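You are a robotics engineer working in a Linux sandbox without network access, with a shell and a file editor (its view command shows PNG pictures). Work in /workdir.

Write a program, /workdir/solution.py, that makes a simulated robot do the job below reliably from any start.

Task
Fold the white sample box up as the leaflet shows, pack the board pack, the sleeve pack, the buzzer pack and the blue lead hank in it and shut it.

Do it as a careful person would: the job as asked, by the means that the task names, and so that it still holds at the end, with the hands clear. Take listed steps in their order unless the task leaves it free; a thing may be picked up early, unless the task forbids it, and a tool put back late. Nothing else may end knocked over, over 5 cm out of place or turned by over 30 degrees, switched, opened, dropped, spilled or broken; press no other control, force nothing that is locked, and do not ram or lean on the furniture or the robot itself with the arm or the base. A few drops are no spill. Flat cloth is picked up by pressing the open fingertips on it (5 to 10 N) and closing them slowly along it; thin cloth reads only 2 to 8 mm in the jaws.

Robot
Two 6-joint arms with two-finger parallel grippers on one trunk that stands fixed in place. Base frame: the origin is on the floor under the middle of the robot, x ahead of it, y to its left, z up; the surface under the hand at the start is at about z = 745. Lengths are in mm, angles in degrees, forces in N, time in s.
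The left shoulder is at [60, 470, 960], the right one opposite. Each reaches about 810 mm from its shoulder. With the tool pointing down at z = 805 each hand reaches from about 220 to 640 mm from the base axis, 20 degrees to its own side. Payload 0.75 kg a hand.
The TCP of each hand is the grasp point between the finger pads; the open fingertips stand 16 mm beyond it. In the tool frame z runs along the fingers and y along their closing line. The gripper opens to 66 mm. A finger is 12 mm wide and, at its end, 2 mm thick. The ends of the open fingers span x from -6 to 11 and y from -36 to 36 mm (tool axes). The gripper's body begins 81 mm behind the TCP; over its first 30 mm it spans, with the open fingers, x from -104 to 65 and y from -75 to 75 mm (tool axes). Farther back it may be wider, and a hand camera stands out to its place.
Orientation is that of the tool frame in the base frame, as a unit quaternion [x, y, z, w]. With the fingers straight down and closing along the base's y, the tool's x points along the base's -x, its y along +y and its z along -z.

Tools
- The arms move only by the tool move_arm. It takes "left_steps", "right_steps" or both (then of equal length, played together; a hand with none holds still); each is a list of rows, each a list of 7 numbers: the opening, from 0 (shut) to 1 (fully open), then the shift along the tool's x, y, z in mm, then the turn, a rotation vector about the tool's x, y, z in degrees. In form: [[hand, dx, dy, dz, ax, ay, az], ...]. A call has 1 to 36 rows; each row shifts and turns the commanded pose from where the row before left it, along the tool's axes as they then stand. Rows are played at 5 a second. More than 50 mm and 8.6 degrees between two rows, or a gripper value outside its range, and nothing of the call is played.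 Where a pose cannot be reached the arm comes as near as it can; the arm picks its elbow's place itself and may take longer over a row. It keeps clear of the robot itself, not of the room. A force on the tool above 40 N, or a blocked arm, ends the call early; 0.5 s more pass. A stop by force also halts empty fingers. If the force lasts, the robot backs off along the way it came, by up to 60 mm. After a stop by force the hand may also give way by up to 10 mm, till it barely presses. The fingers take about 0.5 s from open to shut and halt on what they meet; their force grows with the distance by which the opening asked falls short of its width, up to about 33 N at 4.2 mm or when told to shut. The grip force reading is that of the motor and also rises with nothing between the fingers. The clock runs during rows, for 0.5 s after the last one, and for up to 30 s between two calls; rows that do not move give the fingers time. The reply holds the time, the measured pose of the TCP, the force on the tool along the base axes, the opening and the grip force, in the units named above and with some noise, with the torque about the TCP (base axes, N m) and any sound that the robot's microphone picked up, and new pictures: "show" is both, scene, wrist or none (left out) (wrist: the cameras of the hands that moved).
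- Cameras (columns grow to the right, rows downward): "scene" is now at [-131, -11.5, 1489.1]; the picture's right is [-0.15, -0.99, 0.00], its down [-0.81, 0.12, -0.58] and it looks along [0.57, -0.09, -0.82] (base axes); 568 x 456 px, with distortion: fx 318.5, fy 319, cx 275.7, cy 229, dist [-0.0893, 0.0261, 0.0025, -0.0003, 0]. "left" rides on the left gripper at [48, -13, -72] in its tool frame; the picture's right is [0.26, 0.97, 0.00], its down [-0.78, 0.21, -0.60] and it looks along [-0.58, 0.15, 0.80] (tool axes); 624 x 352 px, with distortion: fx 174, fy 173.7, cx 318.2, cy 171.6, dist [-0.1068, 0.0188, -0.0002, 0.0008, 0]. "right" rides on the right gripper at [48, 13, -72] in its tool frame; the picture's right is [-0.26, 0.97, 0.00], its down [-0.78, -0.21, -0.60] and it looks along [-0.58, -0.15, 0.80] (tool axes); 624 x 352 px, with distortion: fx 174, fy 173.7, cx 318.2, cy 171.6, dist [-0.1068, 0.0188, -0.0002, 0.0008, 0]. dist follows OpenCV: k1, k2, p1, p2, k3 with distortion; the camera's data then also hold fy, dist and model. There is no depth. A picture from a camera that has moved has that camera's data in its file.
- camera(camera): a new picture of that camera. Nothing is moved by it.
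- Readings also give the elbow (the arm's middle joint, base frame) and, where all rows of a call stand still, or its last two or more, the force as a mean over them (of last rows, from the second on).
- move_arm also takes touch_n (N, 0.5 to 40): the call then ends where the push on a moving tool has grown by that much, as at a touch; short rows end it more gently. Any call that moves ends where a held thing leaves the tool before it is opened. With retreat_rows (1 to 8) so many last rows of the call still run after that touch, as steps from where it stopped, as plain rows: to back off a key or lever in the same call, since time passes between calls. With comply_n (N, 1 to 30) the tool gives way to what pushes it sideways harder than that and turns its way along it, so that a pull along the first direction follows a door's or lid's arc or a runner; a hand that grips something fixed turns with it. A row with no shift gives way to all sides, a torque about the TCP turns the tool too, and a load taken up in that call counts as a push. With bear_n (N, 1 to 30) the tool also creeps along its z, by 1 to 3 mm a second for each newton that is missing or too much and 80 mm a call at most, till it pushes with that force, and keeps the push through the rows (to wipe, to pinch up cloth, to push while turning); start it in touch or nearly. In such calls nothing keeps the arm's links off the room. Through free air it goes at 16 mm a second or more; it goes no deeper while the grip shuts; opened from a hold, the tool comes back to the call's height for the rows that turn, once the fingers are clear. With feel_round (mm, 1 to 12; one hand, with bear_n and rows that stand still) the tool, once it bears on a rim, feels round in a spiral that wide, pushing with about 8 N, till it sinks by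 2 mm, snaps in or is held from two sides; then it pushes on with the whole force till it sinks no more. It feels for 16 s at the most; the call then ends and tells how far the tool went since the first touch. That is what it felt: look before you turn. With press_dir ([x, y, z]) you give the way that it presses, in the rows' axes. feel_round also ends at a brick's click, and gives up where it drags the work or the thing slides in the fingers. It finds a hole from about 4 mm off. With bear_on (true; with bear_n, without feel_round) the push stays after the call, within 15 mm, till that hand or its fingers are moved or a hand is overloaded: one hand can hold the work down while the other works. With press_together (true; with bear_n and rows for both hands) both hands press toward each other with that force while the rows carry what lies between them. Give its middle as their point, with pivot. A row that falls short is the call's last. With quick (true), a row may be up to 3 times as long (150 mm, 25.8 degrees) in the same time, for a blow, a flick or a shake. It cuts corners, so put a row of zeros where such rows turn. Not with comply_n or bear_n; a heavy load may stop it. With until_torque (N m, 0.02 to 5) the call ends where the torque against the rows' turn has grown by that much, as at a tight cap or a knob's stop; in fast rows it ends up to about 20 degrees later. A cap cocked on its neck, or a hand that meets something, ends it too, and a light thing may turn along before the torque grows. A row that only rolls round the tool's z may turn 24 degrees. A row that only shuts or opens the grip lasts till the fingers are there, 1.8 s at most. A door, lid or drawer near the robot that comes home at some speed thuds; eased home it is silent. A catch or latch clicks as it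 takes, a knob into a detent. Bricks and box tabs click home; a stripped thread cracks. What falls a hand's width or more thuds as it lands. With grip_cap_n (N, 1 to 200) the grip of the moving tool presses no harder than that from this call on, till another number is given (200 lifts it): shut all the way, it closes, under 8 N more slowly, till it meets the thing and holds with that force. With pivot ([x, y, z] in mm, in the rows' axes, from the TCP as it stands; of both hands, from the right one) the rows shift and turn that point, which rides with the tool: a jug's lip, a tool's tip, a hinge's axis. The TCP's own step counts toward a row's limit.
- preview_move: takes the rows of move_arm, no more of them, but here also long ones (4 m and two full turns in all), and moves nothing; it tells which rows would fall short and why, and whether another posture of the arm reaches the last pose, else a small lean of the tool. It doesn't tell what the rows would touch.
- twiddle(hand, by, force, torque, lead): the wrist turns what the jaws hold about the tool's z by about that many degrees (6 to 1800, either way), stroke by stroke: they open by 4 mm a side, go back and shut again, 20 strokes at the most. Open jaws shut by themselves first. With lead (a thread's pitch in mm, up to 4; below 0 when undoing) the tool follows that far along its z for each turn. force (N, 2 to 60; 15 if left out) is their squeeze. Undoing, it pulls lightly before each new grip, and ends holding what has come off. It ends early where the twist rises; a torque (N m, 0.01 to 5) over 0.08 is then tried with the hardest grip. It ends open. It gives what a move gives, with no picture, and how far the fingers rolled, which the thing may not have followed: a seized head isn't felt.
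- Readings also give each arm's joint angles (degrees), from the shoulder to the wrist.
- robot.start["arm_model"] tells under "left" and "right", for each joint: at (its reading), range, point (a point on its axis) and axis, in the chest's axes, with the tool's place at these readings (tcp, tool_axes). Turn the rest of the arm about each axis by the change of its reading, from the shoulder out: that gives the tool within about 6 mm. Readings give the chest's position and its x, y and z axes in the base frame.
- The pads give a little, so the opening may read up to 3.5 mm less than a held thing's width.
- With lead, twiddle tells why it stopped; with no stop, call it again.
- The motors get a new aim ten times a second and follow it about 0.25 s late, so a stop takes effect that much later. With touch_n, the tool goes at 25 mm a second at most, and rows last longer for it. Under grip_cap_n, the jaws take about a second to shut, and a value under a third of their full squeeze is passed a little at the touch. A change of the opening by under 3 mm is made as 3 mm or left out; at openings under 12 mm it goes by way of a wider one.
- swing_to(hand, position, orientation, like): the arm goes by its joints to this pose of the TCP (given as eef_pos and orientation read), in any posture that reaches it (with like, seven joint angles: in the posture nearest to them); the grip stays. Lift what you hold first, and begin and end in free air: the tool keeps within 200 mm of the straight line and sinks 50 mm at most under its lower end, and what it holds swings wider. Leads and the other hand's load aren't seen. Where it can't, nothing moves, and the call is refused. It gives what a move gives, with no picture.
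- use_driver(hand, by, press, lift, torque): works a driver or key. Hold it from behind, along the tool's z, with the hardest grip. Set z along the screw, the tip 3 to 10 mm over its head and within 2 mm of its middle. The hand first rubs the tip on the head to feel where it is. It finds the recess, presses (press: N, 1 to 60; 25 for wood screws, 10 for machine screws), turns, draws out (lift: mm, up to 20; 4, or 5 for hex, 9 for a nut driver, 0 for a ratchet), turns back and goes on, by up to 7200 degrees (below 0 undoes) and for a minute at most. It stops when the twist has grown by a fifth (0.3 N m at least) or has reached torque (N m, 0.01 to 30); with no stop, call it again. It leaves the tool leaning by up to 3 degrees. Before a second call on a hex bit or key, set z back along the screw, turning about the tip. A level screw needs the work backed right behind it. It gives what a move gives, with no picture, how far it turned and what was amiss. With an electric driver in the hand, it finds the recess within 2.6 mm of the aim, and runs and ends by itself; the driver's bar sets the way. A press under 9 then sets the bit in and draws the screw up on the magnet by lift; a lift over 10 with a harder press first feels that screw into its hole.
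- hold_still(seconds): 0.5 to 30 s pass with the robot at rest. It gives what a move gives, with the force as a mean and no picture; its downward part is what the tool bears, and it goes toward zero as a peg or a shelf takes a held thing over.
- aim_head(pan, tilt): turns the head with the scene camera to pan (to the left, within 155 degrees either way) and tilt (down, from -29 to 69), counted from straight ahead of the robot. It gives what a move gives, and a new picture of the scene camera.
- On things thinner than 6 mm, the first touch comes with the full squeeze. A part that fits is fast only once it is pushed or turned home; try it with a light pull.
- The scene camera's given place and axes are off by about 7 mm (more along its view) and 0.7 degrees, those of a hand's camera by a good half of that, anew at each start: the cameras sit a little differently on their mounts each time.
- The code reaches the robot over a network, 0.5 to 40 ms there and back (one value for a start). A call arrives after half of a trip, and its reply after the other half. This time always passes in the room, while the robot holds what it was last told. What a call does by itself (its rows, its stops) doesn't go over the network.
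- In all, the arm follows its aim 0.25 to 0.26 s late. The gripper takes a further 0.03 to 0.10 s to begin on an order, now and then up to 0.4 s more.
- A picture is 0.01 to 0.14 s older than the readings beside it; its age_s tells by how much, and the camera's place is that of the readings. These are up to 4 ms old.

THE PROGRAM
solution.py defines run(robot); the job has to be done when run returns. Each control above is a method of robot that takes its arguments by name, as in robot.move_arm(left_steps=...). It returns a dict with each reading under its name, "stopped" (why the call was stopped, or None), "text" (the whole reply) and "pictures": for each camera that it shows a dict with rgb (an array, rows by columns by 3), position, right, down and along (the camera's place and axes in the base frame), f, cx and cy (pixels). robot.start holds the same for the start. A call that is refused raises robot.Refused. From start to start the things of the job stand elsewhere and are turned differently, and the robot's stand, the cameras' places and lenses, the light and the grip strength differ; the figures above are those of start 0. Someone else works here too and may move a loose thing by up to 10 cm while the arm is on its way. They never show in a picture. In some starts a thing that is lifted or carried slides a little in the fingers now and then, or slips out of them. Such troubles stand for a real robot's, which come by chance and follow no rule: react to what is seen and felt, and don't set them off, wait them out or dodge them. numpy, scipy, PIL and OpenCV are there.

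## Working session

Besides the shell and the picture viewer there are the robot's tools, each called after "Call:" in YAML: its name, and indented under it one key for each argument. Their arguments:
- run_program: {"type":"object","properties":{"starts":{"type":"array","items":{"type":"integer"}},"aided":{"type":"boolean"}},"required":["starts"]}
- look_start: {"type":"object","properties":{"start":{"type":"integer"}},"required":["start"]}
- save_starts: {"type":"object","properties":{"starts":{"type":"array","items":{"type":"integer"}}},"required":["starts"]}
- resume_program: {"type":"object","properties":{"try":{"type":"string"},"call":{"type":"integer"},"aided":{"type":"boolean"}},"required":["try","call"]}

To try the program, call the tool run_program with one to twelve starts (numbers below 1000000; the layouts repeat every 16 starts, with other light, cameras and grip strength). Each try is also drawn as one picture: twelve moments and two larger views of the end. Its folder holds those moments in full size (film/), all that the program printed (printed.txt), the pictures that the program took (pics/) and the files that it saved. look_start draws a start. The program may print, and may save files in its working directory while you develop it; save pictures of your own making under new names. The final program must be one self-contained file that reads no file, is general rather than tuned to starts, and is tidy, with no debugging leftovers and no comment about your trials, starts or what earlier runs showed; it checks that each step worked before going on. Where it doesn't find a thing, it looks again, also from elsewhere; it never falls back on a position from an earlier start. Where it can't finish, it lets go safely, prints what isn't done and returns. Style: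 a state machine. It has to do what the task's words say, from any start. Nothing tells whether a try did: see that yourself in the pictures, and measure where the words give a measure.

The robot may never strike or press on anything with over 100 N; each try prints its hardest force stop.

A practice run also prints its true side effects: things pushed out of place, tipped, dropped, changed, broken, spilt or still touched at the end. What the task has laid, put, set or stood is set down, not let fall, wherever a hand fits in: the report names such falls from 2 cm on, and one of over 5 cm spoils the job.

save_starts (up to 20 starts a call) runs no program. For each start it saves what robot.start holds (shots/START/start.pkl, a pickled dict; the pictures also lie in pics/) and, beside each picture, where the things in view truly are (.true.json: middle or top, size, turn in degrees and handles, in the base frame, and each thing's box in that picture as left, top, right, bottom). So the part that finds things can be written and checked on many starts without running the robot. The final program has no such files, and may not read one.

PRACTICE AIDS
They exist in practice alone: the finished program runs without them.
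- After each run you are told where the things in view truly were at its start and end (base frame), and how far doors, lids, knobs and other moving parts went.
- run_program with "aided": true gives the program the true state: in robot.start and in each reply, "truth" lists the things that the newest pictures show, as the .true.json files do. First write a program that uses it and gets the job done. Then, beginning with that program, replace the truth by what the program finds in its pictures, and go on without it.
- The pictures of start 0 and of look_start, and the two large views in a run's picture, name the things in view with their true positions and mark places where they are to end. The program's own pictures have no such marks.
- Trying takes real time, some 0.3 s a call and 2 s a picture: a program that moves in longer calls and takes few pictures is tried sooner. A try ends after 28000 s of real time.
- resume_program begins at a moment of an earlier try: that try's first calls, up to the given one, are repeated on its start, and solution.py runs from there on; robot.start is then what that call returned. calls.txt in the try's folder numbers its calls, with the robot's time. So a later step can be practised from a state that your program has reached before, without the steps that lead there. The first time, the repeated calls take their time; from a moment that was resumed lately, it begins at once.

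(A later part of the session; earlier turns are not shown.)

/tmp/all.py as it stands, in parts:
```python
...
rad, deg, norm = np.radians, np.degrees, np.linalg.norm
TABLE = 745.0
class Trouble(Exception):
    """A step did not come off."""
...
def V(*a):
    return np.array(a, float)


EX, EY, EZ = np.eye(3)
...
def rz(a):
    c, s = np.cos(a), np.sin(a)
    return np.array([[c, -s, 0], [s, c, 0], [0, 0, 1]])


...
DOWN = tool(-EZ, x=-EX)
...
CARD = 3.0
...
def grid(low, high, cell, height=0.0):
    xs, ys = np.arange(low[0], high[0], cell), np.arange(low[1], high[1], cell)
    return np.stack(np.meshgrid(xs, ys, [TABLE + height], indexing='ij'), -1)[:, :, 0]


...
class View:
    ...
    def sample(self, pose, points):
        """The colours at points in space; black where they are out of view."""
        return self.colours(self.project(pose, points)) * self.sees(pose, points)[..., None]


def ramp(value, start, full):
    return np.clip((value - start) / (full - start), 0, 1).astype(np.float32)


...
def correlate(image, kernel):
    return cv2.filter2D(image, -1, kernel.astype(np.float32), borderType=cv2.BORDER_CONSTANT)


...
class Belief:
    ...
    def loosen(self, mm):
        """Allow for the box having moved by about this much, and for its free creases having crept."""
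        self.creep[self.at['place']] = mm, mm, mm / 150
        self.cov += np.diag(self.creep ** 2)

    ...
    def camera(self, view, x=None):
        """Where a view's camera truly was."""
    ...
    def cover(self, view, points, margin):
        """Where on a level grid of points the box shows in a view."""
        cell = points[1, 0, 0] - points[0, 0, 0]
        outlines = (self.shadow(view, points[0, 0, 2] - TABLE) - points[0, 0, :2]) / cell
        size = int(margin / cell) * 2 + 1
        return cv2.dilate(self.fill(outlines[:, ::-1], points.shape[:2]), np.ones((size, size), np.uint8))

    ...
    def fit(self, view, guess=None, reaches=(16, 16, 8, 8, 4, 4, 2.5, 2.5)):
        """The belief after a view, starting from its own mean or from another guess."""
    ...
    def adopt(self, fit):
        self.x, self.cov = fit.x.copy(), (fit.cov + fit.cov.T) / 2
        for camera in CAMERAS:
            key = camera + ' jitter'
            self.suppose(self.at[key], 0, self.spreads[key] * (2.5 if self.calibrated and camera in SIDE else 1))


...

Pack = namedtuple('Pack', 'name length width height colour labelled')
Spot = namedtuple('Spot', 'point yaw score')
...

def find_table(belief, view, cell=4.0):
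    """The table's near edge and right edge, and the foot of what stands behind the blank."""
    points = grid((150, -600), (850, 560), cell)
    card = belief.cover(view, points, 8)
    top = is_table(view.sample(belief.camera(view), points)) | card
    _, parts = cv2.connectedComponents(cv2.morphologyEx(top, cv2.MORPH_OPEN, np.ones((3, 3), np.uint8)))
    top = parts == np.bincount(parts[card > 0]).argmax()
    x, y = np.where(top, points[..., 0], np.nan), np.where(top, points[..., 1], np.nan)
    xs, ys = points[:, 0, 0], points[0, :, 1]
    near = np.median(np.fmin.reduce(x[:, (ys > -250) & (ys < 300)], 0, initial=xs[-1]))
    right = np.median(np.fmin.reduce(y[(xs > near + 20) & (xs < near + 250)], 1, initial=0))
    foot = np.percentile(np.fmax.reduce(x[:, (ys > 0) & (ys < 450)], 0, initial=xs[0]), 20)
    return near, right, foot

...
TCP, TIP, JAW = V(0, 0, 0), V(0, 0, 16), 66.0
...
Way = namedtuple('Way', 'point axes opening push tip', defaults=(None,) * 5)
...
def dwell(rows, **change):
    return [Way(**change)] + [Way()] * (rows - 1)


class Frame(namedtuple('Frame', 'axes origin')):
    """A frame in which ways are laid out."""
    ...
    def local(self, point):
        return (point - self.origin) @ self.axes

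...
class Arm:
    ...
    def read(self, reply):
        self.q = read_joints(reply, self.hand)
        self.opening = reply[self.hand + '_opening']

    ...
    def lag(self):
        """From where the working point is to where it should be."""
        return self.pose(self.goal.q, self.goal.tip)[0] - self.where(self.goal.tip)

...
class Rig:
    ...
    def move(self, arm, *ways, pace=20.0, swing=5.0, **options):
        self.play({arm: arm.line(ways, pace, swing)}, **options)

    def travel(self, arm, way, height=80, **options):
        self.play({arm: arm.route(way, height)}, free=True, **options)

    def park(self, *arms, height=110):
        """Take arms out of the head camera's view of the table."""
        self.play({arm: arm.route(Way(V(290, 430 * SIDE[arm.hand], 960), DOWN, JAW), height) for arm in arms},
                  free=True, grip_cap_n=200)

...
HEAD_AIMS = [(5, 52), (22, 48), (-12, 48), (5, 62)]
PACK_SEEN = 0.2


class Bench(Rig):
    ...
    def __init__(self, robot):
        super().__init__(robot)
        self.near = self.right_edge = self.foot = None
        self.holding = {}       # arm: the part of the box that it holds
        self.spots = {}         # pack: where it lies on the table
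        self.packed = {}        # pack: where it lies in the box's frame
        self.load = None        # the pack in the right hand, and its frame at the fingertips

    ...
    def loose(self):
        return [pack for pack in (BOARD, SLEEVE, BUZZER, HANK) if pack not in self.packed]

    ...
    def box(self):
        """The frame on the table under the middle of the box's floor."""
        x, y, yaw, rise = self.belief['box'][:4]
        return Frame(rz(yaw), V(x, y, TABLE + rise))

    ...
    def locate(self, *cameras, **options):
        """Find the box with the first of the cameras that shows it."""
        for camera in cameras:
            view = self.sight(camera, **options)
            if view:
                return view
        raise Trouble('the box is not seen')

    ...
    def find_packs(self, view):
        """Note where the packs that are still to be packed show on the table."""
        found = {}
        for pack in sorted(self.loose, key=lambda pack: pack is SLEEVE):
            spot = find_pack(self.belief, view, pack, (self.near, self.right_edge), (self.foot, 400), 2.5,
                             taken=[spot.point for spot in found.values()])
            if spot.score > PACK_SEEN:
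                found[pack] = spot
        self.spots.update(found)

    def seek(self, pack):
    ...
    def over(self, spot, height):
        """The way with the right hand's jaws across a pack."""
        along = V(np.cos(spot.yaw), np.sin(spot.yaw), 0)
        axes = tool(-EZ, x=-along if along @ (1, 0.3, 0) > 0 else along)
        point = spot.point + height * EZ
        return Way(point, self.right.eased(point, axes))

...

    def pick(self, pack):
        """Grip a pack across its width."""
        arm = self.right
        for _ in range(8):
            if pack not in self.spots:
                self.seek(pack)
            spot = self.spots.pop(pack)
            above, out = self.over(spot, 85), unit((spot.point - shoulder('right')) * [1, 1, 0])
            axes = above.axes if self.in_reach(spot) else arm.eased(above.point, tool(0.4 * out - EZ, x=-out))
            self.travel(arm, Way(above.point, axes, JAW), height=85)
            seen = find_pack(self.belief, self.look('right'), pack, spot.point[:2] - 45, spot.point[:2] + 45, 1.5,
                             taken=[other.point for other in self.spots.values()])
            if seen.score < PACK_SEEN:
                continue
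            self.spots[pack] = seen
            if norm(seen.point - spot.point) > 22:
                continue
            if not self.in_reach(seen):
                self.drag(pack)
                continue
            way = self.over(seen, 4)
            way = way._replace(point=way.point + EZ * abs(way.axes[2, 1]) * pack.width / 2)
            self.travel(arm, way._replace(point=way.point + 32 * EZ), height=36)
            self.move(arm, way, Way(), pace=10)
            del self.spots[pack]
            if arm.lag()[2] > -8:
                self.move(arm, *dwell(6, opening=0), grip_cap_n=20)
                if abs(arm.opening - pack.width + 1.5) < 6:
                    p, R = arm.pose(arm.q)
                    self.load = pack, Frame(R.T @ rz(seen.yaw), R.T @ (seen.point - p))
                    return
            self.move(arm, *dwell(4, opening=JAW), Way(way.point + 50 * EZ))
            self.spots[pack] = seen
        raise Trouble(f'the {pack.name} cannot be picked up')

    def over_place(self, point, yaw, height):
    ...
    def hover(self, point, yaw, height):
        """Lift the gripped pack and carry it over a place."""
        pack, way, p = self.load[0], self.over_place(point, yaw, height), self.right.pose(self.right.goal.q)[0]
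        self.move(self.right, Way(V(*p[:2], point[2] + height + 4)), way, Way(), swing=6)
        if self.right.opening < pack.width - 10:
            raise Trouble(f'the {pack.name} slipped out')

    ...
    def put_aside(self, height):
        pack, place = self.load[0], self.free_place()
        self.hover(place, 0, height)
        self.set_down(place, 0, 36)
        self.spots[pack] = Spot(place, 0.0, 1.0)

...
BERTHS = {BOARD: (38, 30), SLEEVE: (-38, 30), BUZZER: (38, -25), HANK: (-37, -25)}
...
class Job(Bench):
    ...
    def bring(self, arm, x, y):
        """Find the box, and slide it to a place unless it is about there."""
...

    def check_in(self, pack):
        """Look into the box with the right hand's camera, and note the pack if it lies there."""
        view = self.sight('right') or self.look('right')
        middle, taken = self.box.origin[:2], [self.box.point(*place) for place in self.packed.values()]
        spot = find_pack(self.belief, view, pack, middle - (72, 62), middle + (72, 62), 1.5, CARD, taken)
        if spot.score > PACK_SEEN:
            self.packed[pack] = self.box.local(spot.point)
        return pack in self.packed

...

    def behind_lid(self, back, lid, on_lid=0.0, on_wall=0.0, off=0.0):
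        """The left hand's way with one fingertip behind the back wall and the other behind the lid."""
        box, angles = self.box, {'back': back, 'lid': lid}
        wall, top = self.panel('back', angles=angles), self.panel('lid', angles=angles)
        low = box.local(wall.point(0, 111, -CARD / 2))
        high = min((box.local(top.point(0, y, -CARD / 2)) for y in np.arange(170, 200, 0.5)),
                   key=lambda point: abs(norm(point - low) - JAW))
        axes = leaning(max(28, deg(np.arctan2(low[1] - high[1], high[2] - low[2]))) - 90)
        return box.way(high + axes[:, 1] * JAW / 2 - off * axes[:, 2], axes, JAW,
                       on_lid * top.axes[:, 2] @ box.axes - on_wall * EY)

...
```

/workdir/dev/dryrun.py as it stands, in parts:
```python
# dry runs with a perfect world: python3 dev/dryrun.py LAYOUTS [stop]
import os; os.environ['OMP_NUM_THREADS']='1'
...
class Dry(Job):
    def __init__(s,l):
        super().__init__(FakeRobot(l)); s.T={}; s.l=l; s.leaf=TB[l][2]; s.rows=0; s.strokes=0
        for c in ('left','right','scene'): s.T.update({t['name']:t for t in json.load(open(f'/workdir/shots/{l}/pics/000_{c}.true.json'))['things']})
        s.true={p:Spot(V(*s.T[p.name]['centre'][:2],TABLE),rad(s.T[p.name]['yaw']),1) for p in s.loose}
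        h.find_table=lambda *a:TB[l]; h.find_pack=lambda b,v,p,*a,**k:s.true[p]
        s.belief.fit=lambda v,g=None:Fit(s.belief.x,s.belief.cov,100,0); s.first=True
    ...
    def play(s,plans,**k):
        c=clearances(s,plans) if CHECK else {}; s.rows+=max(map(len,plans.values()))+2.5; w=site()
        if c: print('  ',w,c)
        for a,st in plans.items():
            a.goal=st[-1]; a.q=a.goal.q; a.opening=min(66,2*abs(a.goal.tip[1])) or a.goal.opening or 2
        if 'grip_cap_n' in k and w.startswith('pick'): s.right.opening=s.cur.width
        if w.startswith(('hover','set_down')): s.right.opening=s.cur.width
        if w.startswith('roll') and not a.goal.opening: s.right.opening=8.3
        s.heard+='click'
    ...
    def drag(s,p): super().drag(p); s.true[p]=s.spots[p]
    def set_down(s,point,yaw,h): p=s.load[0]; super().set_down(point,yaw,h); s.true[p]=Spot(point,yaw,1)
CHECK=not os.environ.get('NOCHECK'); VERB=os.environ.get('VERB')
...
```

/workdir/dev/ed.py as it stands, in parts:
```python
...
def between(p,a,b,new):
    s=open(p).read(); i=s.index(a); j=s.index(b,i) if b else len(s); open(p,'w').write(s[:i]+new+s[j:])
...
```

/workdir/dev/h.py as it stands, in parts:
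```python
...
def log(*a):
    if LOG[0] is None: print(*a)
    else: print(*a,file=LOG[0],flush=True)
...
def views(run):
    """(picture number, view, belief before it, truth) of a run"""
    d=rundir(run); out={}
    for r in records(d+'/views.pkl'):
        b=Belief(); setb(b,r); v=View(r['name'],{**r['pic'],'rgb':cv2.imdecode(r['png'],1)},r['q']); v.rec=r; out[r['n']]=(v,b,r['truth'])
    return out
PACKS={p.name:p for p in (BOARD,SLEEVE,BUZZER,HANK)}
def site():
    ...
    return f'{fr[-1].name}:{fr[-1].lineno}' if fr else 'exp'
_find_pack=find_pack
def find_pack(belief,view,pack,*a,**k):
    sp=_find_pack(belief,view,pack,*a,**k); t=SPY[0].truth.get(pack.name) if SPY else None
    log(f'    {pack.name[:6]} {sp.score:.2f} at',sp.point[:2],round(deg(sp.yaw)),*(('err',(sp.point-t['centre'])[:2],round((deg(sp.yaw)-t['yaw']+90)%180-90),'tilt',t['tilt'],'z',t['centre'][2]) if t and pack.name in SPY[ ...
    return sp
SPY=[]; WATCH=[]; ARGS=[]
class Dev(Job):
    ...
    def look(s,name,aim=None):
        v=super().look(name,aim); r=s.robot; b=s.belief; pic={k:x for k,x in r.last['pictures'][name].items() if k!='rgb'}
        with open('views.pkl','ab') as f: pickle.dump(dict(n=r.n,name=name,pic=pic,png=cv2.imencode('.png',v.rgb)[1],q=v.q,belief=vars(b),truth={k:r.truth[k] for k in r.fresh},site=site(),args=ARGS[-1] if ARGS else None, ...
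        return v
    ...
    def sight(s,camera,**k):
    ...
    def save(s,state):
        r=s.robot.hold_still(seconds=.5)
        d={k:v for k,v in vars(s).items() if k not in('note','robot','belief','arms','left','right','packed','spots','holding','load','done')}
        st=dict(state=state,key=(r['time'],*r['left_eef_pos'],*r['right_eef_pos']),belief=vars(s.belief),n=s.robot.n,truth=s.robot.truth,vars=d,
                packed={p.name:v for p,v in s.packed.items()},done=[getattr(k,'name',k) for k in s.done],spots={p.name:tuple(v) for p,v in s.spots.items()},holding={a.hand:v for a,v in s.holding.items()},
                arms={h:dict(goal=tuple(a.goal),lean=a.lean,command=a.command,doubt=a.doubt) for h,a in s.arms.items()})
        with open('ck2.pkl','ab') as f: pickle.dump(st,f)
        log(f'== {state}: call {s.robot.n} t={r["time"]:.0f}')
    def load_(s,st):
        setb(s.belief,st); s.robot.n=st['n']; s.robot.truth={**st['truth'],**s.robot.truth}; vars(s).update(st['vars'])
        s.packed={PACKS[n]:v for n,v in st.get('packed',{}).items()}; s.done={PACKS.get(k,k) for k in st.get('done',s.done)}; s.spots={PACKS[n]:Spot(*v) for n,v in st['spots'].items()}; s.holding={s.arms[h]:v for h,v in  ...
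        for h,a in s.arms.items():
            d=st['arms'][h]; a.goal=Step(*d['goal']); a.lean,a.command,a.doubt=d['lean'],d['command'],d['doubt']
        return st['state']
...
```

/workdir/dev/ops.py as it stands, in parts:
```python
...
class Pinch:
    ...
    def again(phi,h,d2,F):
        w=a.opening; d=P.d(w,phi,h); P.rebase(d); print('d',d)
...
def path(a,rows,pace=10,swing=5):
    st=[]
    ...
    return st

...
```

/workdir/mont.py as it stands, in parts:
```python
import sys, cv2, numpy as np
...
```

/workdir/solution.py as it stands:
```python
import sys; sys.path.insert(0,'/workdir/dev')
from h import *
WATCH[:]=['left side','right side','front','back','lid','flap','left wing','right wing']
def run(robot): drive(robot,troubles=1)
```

```bash
cd /workdir && python3 - <<'EOF'
import sys; sys.path.insert(0,'dev'); from ed import *
between(B,"Pack = namedtuple('Pack'","def find_table",'''Pack = namedtuple('Pack', 'name length width height labelled')
Spot = namedtuple('Spot', 'point yaw score')
BOARD, SLEEVE, BUZZER, HANK = PACKS = (
    Pack('board pack', 66, 42, 20, True), Pack('sleeve pack', 56, 40, 18, True),
    Pack('buzzer pack', 58, 36, 18, True), Pack('blue lead hank', 66, 36, 20, False))


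def colour_on_table(pack, c):
    """How like a pack's own colour (pink, black, orange or blue) some colours are."""
    r, g, b = np.moveaxis(np.log(c + 0.05), -1, 0)
    return {BOARD: ramp(r + 0.7 * b - 1.7 * g, 0.08, 0.3) * ramp(b - g, -0.1, 0.1),
            SLEEVE: ramp(c[..., 0], 0.8, 0.45) * ramp(b - r, 0.05, 0.2),
            BUZZER: ramp(r - b, 0.12, 0.45),
            HANK: ramp(b - r, 0.15, 0.9) * ramp(c[..., 0], 1.15, 0.8) * ramp(c[..., 2], 0.45, 0.8)}[pack]


def colour_on_card(pack, c, floor):
    """The same in the box's shade, judged against colours from its floor."""
    low, high = np.percentile(floor[:, 1], [55, 85])
    white = np.median(floor[(floor[:, 1] >= low) & (floor[:, 1] <= high)], 0)
    r, g, b = np.moveaxis(np.log((c + 0.03) / (white + 0.03)), -1, 0)
    return {BOARD: ramp(r + 0.7 * b - 1.7 * g, 0.15, 0.45) * ramp(b - g, -0.1, 0.1),
            SLEEVE: ramp(g, -0.4, -1) * ramp(np.abs(r - b), 0.5, 0.25),
            BUZZER: ramp(r - b, 0.4, 1) * ramp(g - b, 0, 0.3),
            HANK: ramp(b - r, 0.15, 0.6)}[pack] * (c[..., 1] > 0)


def stencils(pack, cell):
    """For each yaw, the weights that average over a pack's face, over its rim, and over a wider band round its face."""
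    reach = np.arange(-int(52 / cell), int(52 / cell) + 1) * cell
    x, y = np.meshgrid(reach, reach, indexing='ij')
    for yaw in rad(np.arange(0, 180, 3 * cell)):
        out = np.maximum(np.abs(x * np.cos(yaw) + y * np.sin(yaw)) - pack.length / 2,
                         np.abs(y * np.cos(yaw) - x * np.sin(yaw)) - pack.width / 2)
        face = ramp(out, cell / 2 - 2.5, -cell / 2 - 2.5)
        rim, band = (ramp(out, end + cell / 2, end - cell / 2) - face for end in (2, 8))
        yield face / face.sum(), rim / rim.sum(), band / band.sum()


def best_spot(scores, points, base, taken):
    """The highest of the scores for each yaw and point, away from points that are taken."""
    for point in taken:
        scores = scores * (norm(points[..., :2] - point[:2], axis=-1) > 33)
    k, i, j = np.unravel_index(scores.argmax(), scores.shape)
    return Spot(V(*points[i, j, :2], TABLE + base), np.pi * k / len(scores), float(scores[k, i, j]))


def find_on_table(belief, view, pack, low, high, cell, taken=()):
    """Where a pack shows best on the table between two corners: a white label in a coloured rim, or a blue patch."""
    points = grid(V(*low) - 50, V(*high) + 50, cell, pack.height * (1 if pack.labelled else 0.7))
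    c = view.sample(belief.camera(view), points)
    colour, white = colour_on_table(pack, c), ramp(c[..., 1], 1.05, 1.45)
    shapes, rims = [], []
    for face, rim, band in stencils(pack, cell):
        shapes.append(correlate(white, face - rim) if pack.labelled else correlate(colour, face - band))
        rims.append(correlate(colour, band - face) if pack.labelled else np.ones_like(colour))
    peaks = shapes == cv2.dilate(np.max(shapes, 0), np.ones((int(15 / cell) * 2 + 1,) * 2, np.uint8))
    allowed = ((points[..., :2] >= low) & (points[..., :2] <= high)).all(-1) & (belief.cover(view, points, 10) == 0)
    return best_spot(shapes * ramp(np.array(rims), 0, 0.2) ** 0.5 * peaks * allowed, points, 0, taken)


def find_in_box(belief, view, pack, taken=(), cell=1.5):
    """Where a pack shows best on the box's floor: a thin coloured rim, or a blue patch."""
    pose, middle = belief.camera(view), belief['place'][:2]
    points = grid(middle - 120, middle + 120, cell, CARD + pack.height * (1 if pack.labelled else 0.7))
    floor = view.sample(pose, grid(middle - 65, middle + 65, 4, CARD)).reshape(-1, 3)
    colour = colour_on_card(pack, view.sample(pose, points), floor)
    thin = cv2.morphologyEx(colour, cv2.MORPH_TOPHAT, np.ones((int(14 / cell),) * 2, np.uint8))
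    scores = [correlate(thin, rim - face) if pack.labelled else correlate(colour, face - band)
              for face, rim, band in stencils(pack, cell)]
    return best_spot(0.75 * np.array(scores) * (np.abs(points[..., :2] - middle) < 70).all(-1), points, CARD, taken)


''')
s=open('dev/h.py').read()
i=s.index("_find_pack=find_pack"); j=s.index("SPY=[]")
s=s[:i]+'''def _logged(fn):
    def g(belief,view,pack,*a,**k):
        sp=fn(belief,view,pack,*a,**k); t=SPY[0].truth.get(pack.name) if SPY else None
        if SPY: log(f'    {pack.name[:6]} {fn.__name__[5:]} {sp.score:.2f} at',sp.point[:2],round(deg(sp.yaw)),*(('err',(sp.point-t['centre'])[:2],round((deg(sp.yaw)-t['yaw']+90)%180-90),'tilt',t['tilt'],'z',t['centre'][2]) if t and pack.name in SPY[0].fresh else ()))
        return sp
    return g
find_on_table,find_in_box=_logged(find_on_table),_logged(find_in_box)
'''+s[j:]
s=s.replace("PACKS={p.name:p for p in (BOARD,SLEEVE,BUZZER,HANK)}","BYNAME={p.name:p for p in PACKS}").replace("PACKS[n]","BYNAME[n]").replace("PACKS.get(k,k)","BYNAME.get(k,k)")
open('dev/h.py','w').write(s)
EOF
cat > /tmp/t.py <<'EOF'
import sys; sys.path.insert(0,'/workdir/dev')
from h import *
for run in ('054_start0','054_start1','054_start3','054_start4','054_start7','054_start8'):
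    for n,(v,b,t) in views(run).items():
        if not v.rec['site'].startswith('check_in'): continue
        b.loosen(5); b.adopt(b.fit(v)); o=[]
        for p in PACKS:
            q,a,s=find_in_box(b,v,p); T=v.rec['all'].get(p.name); inside=T['centre'][2]>756.5
            o.append(f'{s:.2f} '+(f'{(q-T["centre"])[:2].round()} {(deg(a)-T["yaw"]+90)%180-90:.0f}' if inside else '(absent)'))
        print(run[-1],n,*[f'{x:24}' for x in o])
EOF
python3 /tmp/t.py | cut -c1-105
```

```text
0 285 0.36 [2. 1.] 0           0.08 (absent)            0.01 (absent)            0.00 (absent)           
0 296 0.33 [ 2. -0.] 0         0.45 [3. 1.] 1           0.04 (absent)            0.00 (absent)           
0 307 0.34 [ 4. -2.] 0         0.15 [70. -6.] -4        0.34 [ 3. -1.] 1         0.00 (absent)           
0 318 0.02 [-3.  1.] 14        0.29 [1. 0.] 1           0.20 [ 2. -1.] 1         0.34 [ 1. -2.] 0        
1 290 0.41 [-2. -2.] 1         0.08 (absent)            0.00 (absent)            0.00 (absent)           
1 301 0.26 [-1. -2.] 1         0.36 [-2.  0.] -4        0.03 (absent)            0.00 (absent)           
1 312 0.40 [-1. -2.] 1         0.11 [68. -3.] -8        0.44 [-2. -2.] 1         0.00 (absent)           
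1 323 0.17 [-3. -1.] 1         0.28 [-3. -1.] 1         0.24 [-1. -3.] 0         0.34 [-2. -2.] 0        
3 285 0.39 [2. 3.] 2           0.11 (absent)            0.01 (absent)            0.00 (absent)           
3 296 0.23 [2. 3.] -0          0.33 [1. 4.] -2          0.03 (absent)            0.00 (absent)           
3 307 0.29 [1. 4.] -0          0.14 [ 71. -51.] 16      0.42 [1. 4.] 1           0.00 (absent)           
3 318 0.13 [1. 3.] 4           0.27 [1. 3.] -2          0.21 [1. 3.] 1           0.33 [1. 2.] 2          
4 280 0.45 [4. 2.] 1           0.11 (absent)            0.00 (absent)            0.00 (absent)           
4 291 0.32 [6. 1.] 1           0.37 [5. 2.] -2          0.02 (absent)            0.00 (absent)           
4 302 0.34 [6. 1.] -4          0.13 [76.  2.] 88        0.35 [4. 2.] 1           0.00 (absent)           
4 313 0.16 [  5. -40.] 1       0.32 [2. 0.] 2           0.19 [4. 0.] 1           0.36 [4. 2.] 1          
4 328 0.43 [4. 3.] 1           0.18 [ 96. -70.] -88     0.28 [6. 0.] 1           0.36 [5. 2.] 1          
7 246 0.35 [-3.  5.] 1         0.11 (absent)            0.00 (absent)            0.00 (absent)           
7 257 0.32 [-4.  4.] 1         0.40 [-3.  5.] 1         0.03 (absent)            0.00 (absent)           
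7 268 0.39 [-3.  3.] 1         0.10 [51. 13.] -89       0.33 [-1.  5.] 1         0.00 (absent)           
7 279 0.09 [-25. -14.] 68      0.36 [-3.  3.] 1         0.14 [-4.  2.] 1         0.30 [-3.  4.] 2        
8 279 0.41 [-1. -2.] 2         0.09 (absent)            0.00 (absent)            0.00 (absent)           
8 290 0.26 [-1. -3.] 2         0.38 [ 1. -3.] 2         0.02 (absent)            0.00 (absent)           
8 301 0.41 [-1. -4.] 1         0.16 [66. -3.] -2        0.31 [-0. -3.] 1         0.00 (absent)           
8 312 0.11 [-6. -5.] 10        0.32 [-2. -3.] -2        0.13 [-4. -4.] 6         0.27 [-1. -3.] -2       
```

```bash
cd /workdir && python3 - <<'EOF'
import sys; sys.path.insert(0,'dev'); from ed import *
sub(B,("Spot = namedtuple('Spot', 'point yaw score')","Spot = namedtuple('Spot', 'point yaw')"),
("def stencils(pack, cell):","def stencils(pack, cell, blur):"),
("for end in (2, 8))","for end in (blur, 8))"),
("for face, rim, band in stencils(pack, cell):","for face, rim, band in stencils(pack, cell, 2):"),
("for face, rim, band in stencils(pack, cell)]","for face, rim, band in stencils(pack, cell, 0.5)]"),
('''def best_spot(scores, points, base, taken):
    """The highest of the scores for each yaw and point, away from points that are taken."""''','''def best_spot(scores, least, points, base, taken):
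    """The best of the scores for each yaw and point, away from points that are taken; None if it is too low."""'''),
("    return Spot(V(*points[i, j, :2], TABLE + base), np.pi * k / len(scores), float(scores[k, i, j]))",
 "    return Spot(V(*points[i, j, :2], TABLE + base), np.pi * k / len(scores)) if scores[k, i, j] > least else None"),
("* peaks * allowed, points, 0, taken)","* peaks * allowed, 0.2, points, 0, taken)"),
("best_spot(0.75 * np.array(scores) * (np.abs(points[..., :2] - middle) < 70).all(-1), points, CARD, taken)","best_spot(scores * (np.abs(points[..., :2] - middle) < 70).all(-1), 0.28, points, CARD, taken)"))
sub(D,("PACK_SEEN = 0.2\n",""),
("self.packed = {}        # pack: where it lies in the box's frame","self.packed = {}        # pack: where it lies in the box, in the box's frame"),
("for pack in (BOARD, SLEEVE, BUZZER, HANK) if","for pack in PACKS if"),
("""            spot = find_pack(self.belief, view, pack, (self.near, self.right_edge), (self.foot, 400), 2.5,
                             taken=[spot.point for spot in found.values()])
            if spot.score > PACK_SEEN:
                found[pack] = spot
        self.spots.update(found)
""","""            spot = find_on_table(self.belief, view, pack, (self.near, self.right_edge), (self.foot, 400), 2.5,
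                                 [spot.point for spot in found.values()])
            if spot:
                found[pack] = spot
        self.spots.update(found)

    def find_inside(self, pack):
        \"\"\"Where the right hand's camera shows a pack in the box, or None.\"\"\"
        view = self.sight('right') or self.look('right')
        return find_in_box(self.belief, view, pack, [self.box.point(*spot.point) for spot in self.packed.values()])

    def find_again(self, pack, spot):
        \"\"\"Where the right hand's camera shows a pack near a spot, or None.\"\"\"
        if spot.point[2] > TABLE:
            return self.find_inside(pack)
        return find_on_table(self.belief, self.look('right'), pack, spot.point[:2] - 45, spot.point[:2] + 45, 1.5,
                             [other.point for other in self.spots.values()])
"""),
("Spot(place, 0.0, 1.0)","Spot(place, 0.0)"),
("""            seen = find_pack(self.belief, self.look('right'), pack, spot.point[:2] - 45, spot.point[:2] + 45, 1.5,
                             taken=[other.point for other in self.spots.values()])
            if seen.score < PACK_SEEN:
                continue
""","""            seen = self.find_again(pack, spot)
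            if not seen:
                continue
"""),
("""            way = self.over(seen, 4)
            way = way._replace(point=way.point + EZ * abs(way.axes[2, 1]) * pack.width / 2)
            self.travel(arm, way._replace(point=way.point + 32 * EZ), height=36)
            self.move(arm, way, Way(), pace=10)
            del self.spots[pack]
            if arm.lag()[2] > -8:
                self.move(arm, *dwell(6, opening=0), grip_cap_n=20)
                if abs(arm.opening - pack.width + 1.5) < 6:
                    p, R = arm.pose(arm.q)
                    self.load = pack, Frame(R.T @ rz(seen.yaw), R.T @ (seen.point - p))
                    return
            self.move(arm, *dwell(4, opening=JAW), Way(way.point + 50 * EZ))
            self.spots[pack] = seen
        raise Trouble(f'the {pack.name} cannot be picked up')
""","""            if self.grasp(pack, seen):
                del self.spots[pack]
                return
        raise Trouble(f'the {pack.name} cannot be picked up')
"""),
('''    def pick(self, pack):
        """Grip a pack across its width."""
''','''    def grasp(self, pack, spot):
        """Go down on a pack and grip it across its width; if that fails, open and rise again."""
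        arm, way = self.right, self.over(spot, 4)
        by_the_box = np.abs(self.box.local(spot.point)[:2]).max() < 140
        rise, opening = (58, pack.width + 12) if by_the_box else (32, JAW)
        way = way._replace(point=way.point + EZ * abs(way.axes[2, 1]) * pack.width / 2, opening=opening)
        self.travel(arm, way._replace(point=way.point + rise * EZ), height=rise + 4)
        self.move(arm, way, Way(), pace=10)
        if arm.lag()[2] > -8:
            self.move(arm, *dwell(6, opening=0), grip_cap_n=20)
            if abs(arm.opening - pack.width + 1.5) < 6:
                p, R = arm.pose(arm.q)
                self.load = pack, Frame(R.T @ rz(spot.yaw), R.T @ (spot.point - p))
                return True
        self.move(arm, *dwell(4, opening=opening), Way(way.point + 66 * EZ))
        return False

    def pick(self, pack):
        """Find a pack from close by, draw it nearer if need be, and grip it."""
'''))
between(E,"    def check_in(self, pack):","    def behind_lid",'''    def berth(self, pack):
        """The place on the box's floor that is nearest to a pack's own and clear of the packs already there."""
        places = grid((-39, -27), (40, 32), 1)[..., :2].reshape(-1, 2)
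        room = np.full(len(places), 8.0)
        for other, spot in self.packed.items():
            size = np.abs(rz(spot.yaw)[:2, :2]) @ (other.length, other.width) + (pack.length, pack.width)
            room = np.minimum(room, (np.abs(places - spot.point[:2]) - size / 2 - (0, 4)).max(1))
        return self.box.point(*places[np.argmax(room - 0.2 * norm(places - BERTHS[pack], axis=1))], CARD)

    def note_packed(self, pack, spot):
        self.packed[pack] = Spot(self.box.local(spot.point), spot.yaw - self.belief['place'][2])
        self.spots.pop(pack, None)

    def stow(self, pack):
        """Set a pack down in its berth, after seeing that the box is still there, and look that it lies in it."""
        self.pick(pack)
        self.done.add(pack)
        for _ in range(3):
            aimed = self.berth(pack)
            self.hover(aimed, self.belief['place'][2], 63)
            self.locate('right', 'scene')
            if norm(self.berth(pack) - aimed) < 12:
                self.set_down(self.berth(pack), self.belief['place'][2], 71)
                spot = self.find_inside(pack)
                if spot:
                    return self.note_packed(pack, spot)
                break
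        raise Trouble(f'the {pack.name} is not seen in the box')

    def fallen_in(self, pack):
        """Where a pack that was lost on its way lies in the box, or None."""
        for x in (50, -20):
            self.travel(self.right, self.box.way((x, -5, 100), DOWN, JAW), 100)
            spot = self.find_inside(pack)
            if spot:
                return spot
        return None

    def fill(self):
        """Stow the packs. One that has fallen into the box is taken up again, unless that keeps failing."""
        self.bring(self.right, self.work_x, -10)
        self.park(self.left, height=self.headroom)
        for pack in self.loose:
            spot = pack in self.done and self.fallen_in(pack)
            if spot and self.tries['fill'] > 3:
                self.note_packed(pack, spot)
                continue
            if spot:
                self.spots[pack] = spot
            self.stow(pack)
        return 'shut'

''')
s=open('dev/h.py').read()
i=s.index("def _logged(fn):"); j=s.index("find_on_table,find_in_box=")
s=s[:i]+'''_best=best_spot; LASTSPOT=[]
def best_spot(scores,least,points,base,taken):
    LASTSPOT[:]=_best(scores,-1,points,base,taken),np.max(scores); return _best(scores,least,points,base,taken)
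def _logged(fn):
    def g(belief,view,pack,*a,**k):
        r=fn(belief,view,pack,*a,**k); t=SPY[0].truth.get(pack.name) if SPY else None; sp,score=LASTSPOT
        if SPY: log(f'    {pack.name[:6]} {fn.__name__[5:]} {score:.2f} {"at" if r else "NONE"}',sp.point[:2],round(deg(sp.yaw)),*(('err',(sp.point-t['centre'])[:2],round((deg(sp.yaw)-t['yaw']+90)%180-90),'tilt',t['tilt'],'z',t['centre'][2]) if t and pack.name in SPY[0].fresh else ()))
        return r
    return g
'''+s[j:]
s=s.replace("Spot(*v) for","Spot(*v[:2]) for").replace("packed={p.name:v for p,v in s.packed.items()}","packed={p.name:tuple(v) for p,v in s.packed.items()}").replace("s.packed={BYNAME[n]:v for n,v in","s.packed={BYNAME[n]:Spot(*v) if len(v)==2 else Spot(v,0.) for n,v in")
open('dev/h.py','w').write(s)
s=open('dev/dryrun.py').read()
s=s.replace("rad(s.T[p.name]['yaw']),1)","rad(s.T[p.name]['yaw']))").replace("h.find_pack=lambda","h.find_on_table=h.find_in_box=lambda").replace("Spot(point,yaw,1)","Spot(point,yaw)").replace("w.startswith('pick')","w.startswith('grasp')")
open('dev/dryrun.py','w').write(s)
EOF
sed -i 's/q,a,s=find_in_box(b,v,p)/find_in_box(b,v,p); (q,a),s=LASTSPOT/' /tmp/t.py; python3 /tmp/t.py | cut -c1-105 | awk 'NR%4==1||NR%4==0||1' | head -13; python3 dev/dryrun.py 0,7 finished wings
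```

```text
0 285 0.72 [2. 1.] 0           0.11 (absent)            0.01 (absent)            0.00 (absent)           
0 296 0.59 [ 3. -0.] 0         0.72 [3. 1.] 1           0.06 (absent)            0.00 (absent)           
0 307 0.60 [ 3. -2.] 0         0.24 [68. -6.] -4        0.61 [3. 0.] 1           0.00 (absent)           
0 318 0.03 [-5. -0.] -50       0.50 [ 1. -1.] 1         0.28 [2. 0.] -4          0.45 [ 1. -2.] 0        
1 290 0.74 [-2. -2.] 1         0.11 (absent)            0.00 (absent)            0.00 (absent)           
1 301 0.46 [-1. -2.] 1         0.64 [-2.  0.] 1         0.04 (absent)            0.00 (absent)           
1 312 0.69 [-2. -2.] 1         0.19 [53. -2.] -4        0.77 [-2. -2.] 1         0.00 (absent)           
1 323 0.24 [-1. -2.] 1         0.46 [-3. -3.] 1         0.31 [-3. -3.] 0         0.45 [-2. -2.] 0        
3 285 0.73 [2. 3.] 2           0.15 (absent)            0.02 (absent)            0.00 (absent)           
3 296 0.35 [2. 3.] -0          0.60 [1. 4.] -2          0.04 (absent)            0.00 (absent)           
3 307 0.48 [1. 4.] -0          0.20 [71. -1.] -7        0.75 [1. 4.] 1           0.00 (absent)           
3 318 0.20 [1. 2.] 4           0.43 [-1.  3.] -2        0.28 [-0.  3.] 1         0.44 [1. 2.] 2          
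4 280 0.76 [4. 2.] 1           0.18 (absent)            0.00 (absent)            0.00 (absent)           
layout 0
   flap:1571 {'l mount-right wing': 6}
   flap:1571 {'l mount-right wing': 6}
   shut:1663 {'l rail-flap': 2, 'l cam-lid': 2, 'l rail-lid': 2, 'l mount-lid': 1, 'l body-lid': 1, 'l mount-right wing': 1, 'l body-flap': 1}
layout 7
   flap:1571 {'l mount-right wing': 6}
   flap:1571 {'l mount-right wing': 6}
   set_down:1059 {'r rail-left wing': 11}
   set_down:1061 {'r rail-left wing': 11}
   shut:1663 {'l rail-flap': 2, 'l cam-lid': 2, 'l rail-lid': 2, 'l mount-lid': 1, 'l body-lid': 1, 'l mount-right wing': 1, 'l body-flap': 1}
```

```bash
cd /workdir && sed -i 's/troubles=1/troubles=3/' solution.py && cp /tmp/all.py /tmp/all_055.py
```

```text
(no output)
```

Call:
run_program:
  starts: [2,9,10,11,12,13,14,15,19,20,21,22]
  aided: true

```text
start 2: the program ran to its end; ended at 814 s after 323 calls; force stops 0; side effects: none; picture: runs/055_start2/film.png
truly, at the start (base frame, mm): white sample box middle [463.0, 227.0, 746.0], turned 8.0 degrees; board pack middle [607.0, -44.0, 755.0], turned -72.0 degrees; white sample box inside top [463.0, 229.0, 748.0], turned 8.0 degrees; sleeve pack middle [318.0, -6.0, 754.0], turned -167.0 degrees; buzzer pack middle [394.0, -221.0, 754.0], turned 146.0 degrees; blue lead hank middle [426.0, -139.0, 755.0], turned -144.0 degrees; white sample box left front ear middle [366.0, 107.0, 746.0], turned to -0.0 degrees (shut 90.0, open 0.0); white sample box left side middle [352.0, 211.0, 746.0], turned to 0.0 degrees (shut 90.0, open 0.0); white sample box front wall middle [477.0, 123.0, 746.0], turned to -0.0 degrees (shut 90.0, open 0.0); white sample box left back ear middle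 [338.0, 315.0, 746.0], turned to 0.0 degrees (shut 90.0, open 0.0); white sample box wall top middle [481.0, 94.0, 746.0], turned to -0.0 degrees (shut 90.0, open 0.0); white sample box inner wall middle [485.0, 66.0, 746.0], turned to -0.0 degrees (shut 90.0, open 0.0); white sample box back wall middle [448.0, 331.0, 746.0], turned to -0.0 degrees (shut 90.0, open 0.0); white sample box right front ear middle [588.0, 138.0, 746.0], turned to -0.0 degrees (shut 90.0, open 0.0); white sample box left lid wing middle [334.0, 418.0, 746.0], turned to 0.0 degrees (shut 90.0, open 0.0); white sample box right side middle [574.0, 242.0, 746.0], turned to 0.0 degrees (shut 90.0, open 0.0)
truly, at the end (base frame, mm): white sample box middle [379.0, -17.0, 746.0], turned -1.0 degrees; board pack middle [420.0, 14.0, 758.0], turned 0.0 degrees; white sample box inside top [379.0, -15.0, 748.0], turned -1.0 degrees; sleeve pack middle [344.0, 12.0, 757.0], turned 179.0 degrees; buzzer pack middle [422.0, -42.0, 757.0], turned -180.0 degrees; blue lead hank middle [343.0, -42.0, 758.0], turned 180.0 degrees; white sample box wall top middle [378.0, -93.0, 798.0], turned to 77.3 degrees (shut 90.0, open 0.0); white sample box left front ear middle [321.0, -92.0, 772.0], turned to 89.6 degrees (shut 90.0, open 0.0); white sample box front wall middle [378.0, -96.0, 772.0], turned to 89.6 degrees (shut 90.0, open 0.0); white sample box inner wall middle [378.0, -89.0, 774.0], turned to 101.7 degrees (shut 90.0, open 0.0); white sample box right front ear middle [435.0, -93.0, 772.0], turned to 89.6 degrees (shut 90.0, open 0.0); white sample box left back ear middle [322.0, 60.0, 772.0], turned to 89.5 degrees (shut 90.0, open 0.0); white sample box back wall middle [380.0, 64.0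, 772.0], turned to 87.6 degrees (shut 90.0, open 0.0)
truly, parts that move: white sample box left front ear turns from 90 (shut) to 0 (open) degrees: -0 at the start, -64.9 to 140.3 on the way, 89.6 at the end; white sample box left side turns from 90 (shut) to 0 (open) degrees: 0 at the start, 0 to 156.6 on the way, 89.9 at the end; white sample box front wall turns from 90 (shut) to 0 (open) degrees: -0 at the start, -5.7 to 90 on the way, 89.6 at the end; white sample box left back ear turns from 90 (shut) to 0 (open) degrees: 0 at the start, -64.9 to 146 on the way, 89.5 at the end; white sample box wall top turns from 90 (shut) to 0 (open) degrees: -0 at the start, -0.2 to 89.2 on the way, 77.3 at the end; white sample box inner wall turns from 90 (shut) to 0 (open) degrees: -0 at the start, -0 to 110.9 on the way, 101.7 at the end; white sample box back wall turns from 90 (shut) to 0 (open) degrees: -0 at the start, -0.6 to 90.5 on the way, 87.6 at the end; white sample box right front ear turns from 90 (shut) to 0 (open) degrees: -0 at the start, -53.7 to 147.8 on the way, 89.6 at the end
ended at finished t 814 calls 323 real 532

start 9: the program ran to its end; ended at 936 s after 378 calls; force stops 0; side effects: none; picture: runs/055_start9/film.png
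truly, at the start (base frame, mm): white sample box middle [397.0, 111.0, 746.0], turned 10.0 degrees; board pack middle [413.0, -224.0, 755.0], turned -66.0 degrees; white sample box inside top [397.0, 112.0, 748.0], turned 10.0 degrees; sleeve pack middle [294.0, -170.0, 754.0], turned -55.0 degrees; buzzer pack middle [607.0, -235.0, 754.0], turned 80.0 degrees; blue lead hank middle [438.0, -137.0, 755.0], turned 149.0 degrees; white sample box left side middle [287.0, 90.0, 746.0], turned to -0.0 degrees (shut 90.0, open 0.0); white sample box left front ear middle [306.0, -13.0, 746.0], turned to -0.0 degrees (shut 90.0, open 0.0); white sample box left back ear middle [268.0, 193.0, 746.0], turned to 0.0 degrees (shut 90.0, open 0.0); white sample box front wall middle [416.0, 8.0, 746.0], turned to -0.0 degrees (shut 90.0, open 0.0); white sample box wall top middle [421.0, -21.0, 746.0], turned to -0.0 degrees (shut 90.0, open 0.0); white sample box inner wall middle [426.0, -49.0, 746.0], turned to -0.0 degrees (shut 90.0, open 0.0); white sample box back wall middle [378.0, 214.0, 746.0], turned to -0.0 degrees (shut 90.0, open 0.0); white sample box right side middle [507.0, 131.0, 746.0], turned to -0.0 degrees (shut 90.0, open 0.0); white sample box left lid wing middle [260.0, 296.0, 746.0], turned to 0.0 degrees (shut 90.0, open 0.0); white sample box right front ear middle [526.0, 28.0, 746.0], turned to -0.0 degrees (shut 90.0, open 0.0)
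truly, at the end (base frame, mm): white sample box middle [378.0, -23.0, 746.0], turned -1.0 degrees; board pack middle [419.0, 5.0, 758.0], turned -2.0 degrees; white sample box inside top [378.0, -22.0, 748.0], turned -1.0 degrees; sleeve pack middle [341.0, 6.0, 757.0], turned -1.0 degrees; buzzer pack middle [420.0, -48.0, 757.0], turned 0.0 degrees; blue lead hank middle [341.0, -49.0, 758.0], turned 180.0 degrees; white sample box wall top middle [377.0, -99.0, 798.0], turned to 77.9 degrees (shut 90.0, open 0.0); white sample box left front ear middle [319.0, -98.0, 772.0], turned to 89.6 degrees (shut 90.0, open 0.0); white sample box front wall middle [376.0, -102.0, 772.0], turned to 89.6 degrees (shut 90.0, open 0.0); white sample box inner wall middle [377.0, -95.0, 774.0], turned to 101.1 degrees (shut 90.0, open 0.0); white sample box right front ear middle [434.0, -100.0, 772.0], turned to 89.6 degrees (shut 90.0, open 0.0); white sample box left back ear middle [321.0, 54.0, 772.0], turned to 89.4 degrees (shut 90.0, open 0.0); white sample box back wall middle [380.0, 57.0, 772.0], turned to 87.6 degrees (shut 90.0, open 0.0)
truly, parts that move: white sample box left side turns from 90 (shut) to 0 (open) degrees: -0 at the start, -0 to 156.6 on the way, 89.5 at the end; white sample box left front ear turns from 90 (shut) to 0 (open) degrees: -0 at the start, -64.9 to 141.3 on the way, 89.6 at the end; white sample box left back ear turns from 90 (shut) to 0 (open) degrees: 0 at the start, -64.9 to 146 on the way, 89.4 at the end; white sample box front wall turns from 90 (shut) to 0 (open) degrees: -0 at the start, -3.7 to 90 on the way, 89.6 at the end; white sample box wall top turns from 90 (shut) to 0 (open) degrees: -0 at the start, -0.2 to 85.4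 on the way, 77.9 at the end; white sample box inner wall turns from 90 (shut) to 0 (open) degrees: -0 at the start, -0 to 107 on the way, 101.1 at the end; white sample box back wall turns from 90 (shut) to 0 (open) degrees: -0 at the start, -0.9 to 90.5 on the way, 87.6 at the end; white sample box right side turns from 90 (shut) to 0 (open) degrees: -0 at the start, -0 to 152.7 on the way, 90 at the end
TROUBLE in ears call 131: the left back ear does not stay in [1400, 1391]
TROUBLE in ears call 155: the left back ear does not stay in [1400, 1391]
TROUBLE in ears call 179: the left back ear does not stay in [1400, 1391]
ended at finished t 936 calls 378 real 608

start 10: the program ran to its end; ended at 842 s after 340 calls; force stops 0; side effects: none; picture: runs/055_start10/film.png
truly, at the start (base frame, mm): white sample box middle [417.0, 162.0, 746.0], turned 22.0 degrees; board pack middle [594.0, -79.0, 755.0], turned -6.0 degrees; white sample box inside top [417.0, 164.0, 748.0], turned 22.0 degrees; sleeve pack middle [418.0, -106.0, 754.0], turned -114.0 degrees; buzzer pack middle [575.0, -7.0, 754.0], turned 1.0 degrees; blue lead hank middle [501.0, -101.0, 755.0], turned -120.0 degrees; white sample box back wall middle [378.0, 259.0, 746.0], turned to -0.0 degrees (shut 90.0, open 0.0); white sample box left side middle [313.0, 120.0, 746.0], turned to 0.0 degrees (shut 90.0, open 0.0); white sample box left back ear middle [274.0, 217.0, 746.0], turned to 0.0 degrees (shut 90.0, open 0.0); white sample box left front ear middle [353.0, 23.0, 746.0], turned to -0.0 degrees (shut 90.0, open 0.0); white sample box front wall middle [457.0, 65.0, 746.0], turned to -0.0 degrees (shut 90.0, open 0.0); white sample box right side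 middle [521.0, 205.0, 746.0], turned to -0.0 degrees (shut 90.0, open 0.0); white sample box right back ear middle [482.0, 301.0, 746.0], turned to 0.0 degrees (shut 90.0, open 0.0); white sample box wall top middle [468.0, 39.0, 746.0], turned to -0.0 degrees (shut 90.0, open 0.0); white sample box lid middle [340.0, 352.0, 746.0], turned to -0.0 degrees (shut 90.0, open 0.0); white sample box inner wall middle [478.0, 12.0, 746.0], turned to -0.0 degrees (shut 90.0, open 0.0)
truly, at the end (base frame, mm): white sample box middle [374.0, -16.0, 746.0], turned -1.0 degrees; board pack middle [412.0, 14.0, 758.0], turned -1.0 degrees; white sample box inside top [374.0, -15.0, 748.0], turned -1.0 degrees; sleeve pack middle [342.0, 15.0, 757.0], turned 178.0 degrees; buzzer pack middle [409.0, -42.0, 757.0], turned 0.0 degrees; blue lead hank middle [337.0, -40.0, 758.0], turned 180.0 degrees; white sample box wall top middle [373.0, -92.0, 798.0], turned to 78.3 degrees (shut 90.0, open 0.0); white sample box left front ear middle [316.0, -92.0, 772.0], turned to 89.6 degrees (shut 90.0, open 0.0); white sample box front wall middle [373.0, -96.0, 772.0], turned to 89.6 degrees (shut 90.0, open 0.0); white sample box inner wall middle [373.0, -89.0, 774.0], turned to 100.8 degrees (shut 90.0, open 0.0); white sample box left back ear middle [317.0, 60.0, 772.0], turned to 89.5 degrees (shut 90.0, open 0.0); white sample box back wall middle [375.0, 64.0, 772.0], turned to 87.7 degrees (shut 90.0, open 0.0)
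truly, parts that move: white sample box back wall turns from 90 (shut) to 0 (open) degrees: -0 at the start, -0.7 to 90.5 on the way, 87.7 at the end; white sample box left side turns from 90 (shut) to 0 (open) degrees: 0 at the start, 0 to 155.7 on the way, 89.6 at the end; white sample box left back ear turns from 90 (shut) to 0 (open) degrees: 0 at the start, -62.1 to 145 on the way, 89.5 at the end; white sample box left front ear turns from 90 (shut) to 0 (open) degrees: -0 at the start, -62.1 to 142.9 on the way, 89.6 at the end; white sample box front wall turns from 90 (shut) to 0 (open) degrees: -0 at the start, -3.4 to 90.2 on the way, 89.6 at the end; white sample box right side turns from 90 (shut) to 0 (open) degrees: -0 at the start, -0 to 151.6 on the way, 89.9 at the end; white sample box right back ear turns from 90 (shut) to 0 (open) degrees: 0 at the start, -48.1 to 147.2 on the way, 89.5 at the end; white sample box wall top turns from 90 (shut) to 0 (open) degrees: -0 at the start, -0.2 to 91.4 on the way, 78.3 at the end
ended at finished t 842 calls 340 real 539

start 11: the program ran to its end; ended at 829 s after 333 calls; force stops 0; side effects: none; picture: runs/055_start11/film.png
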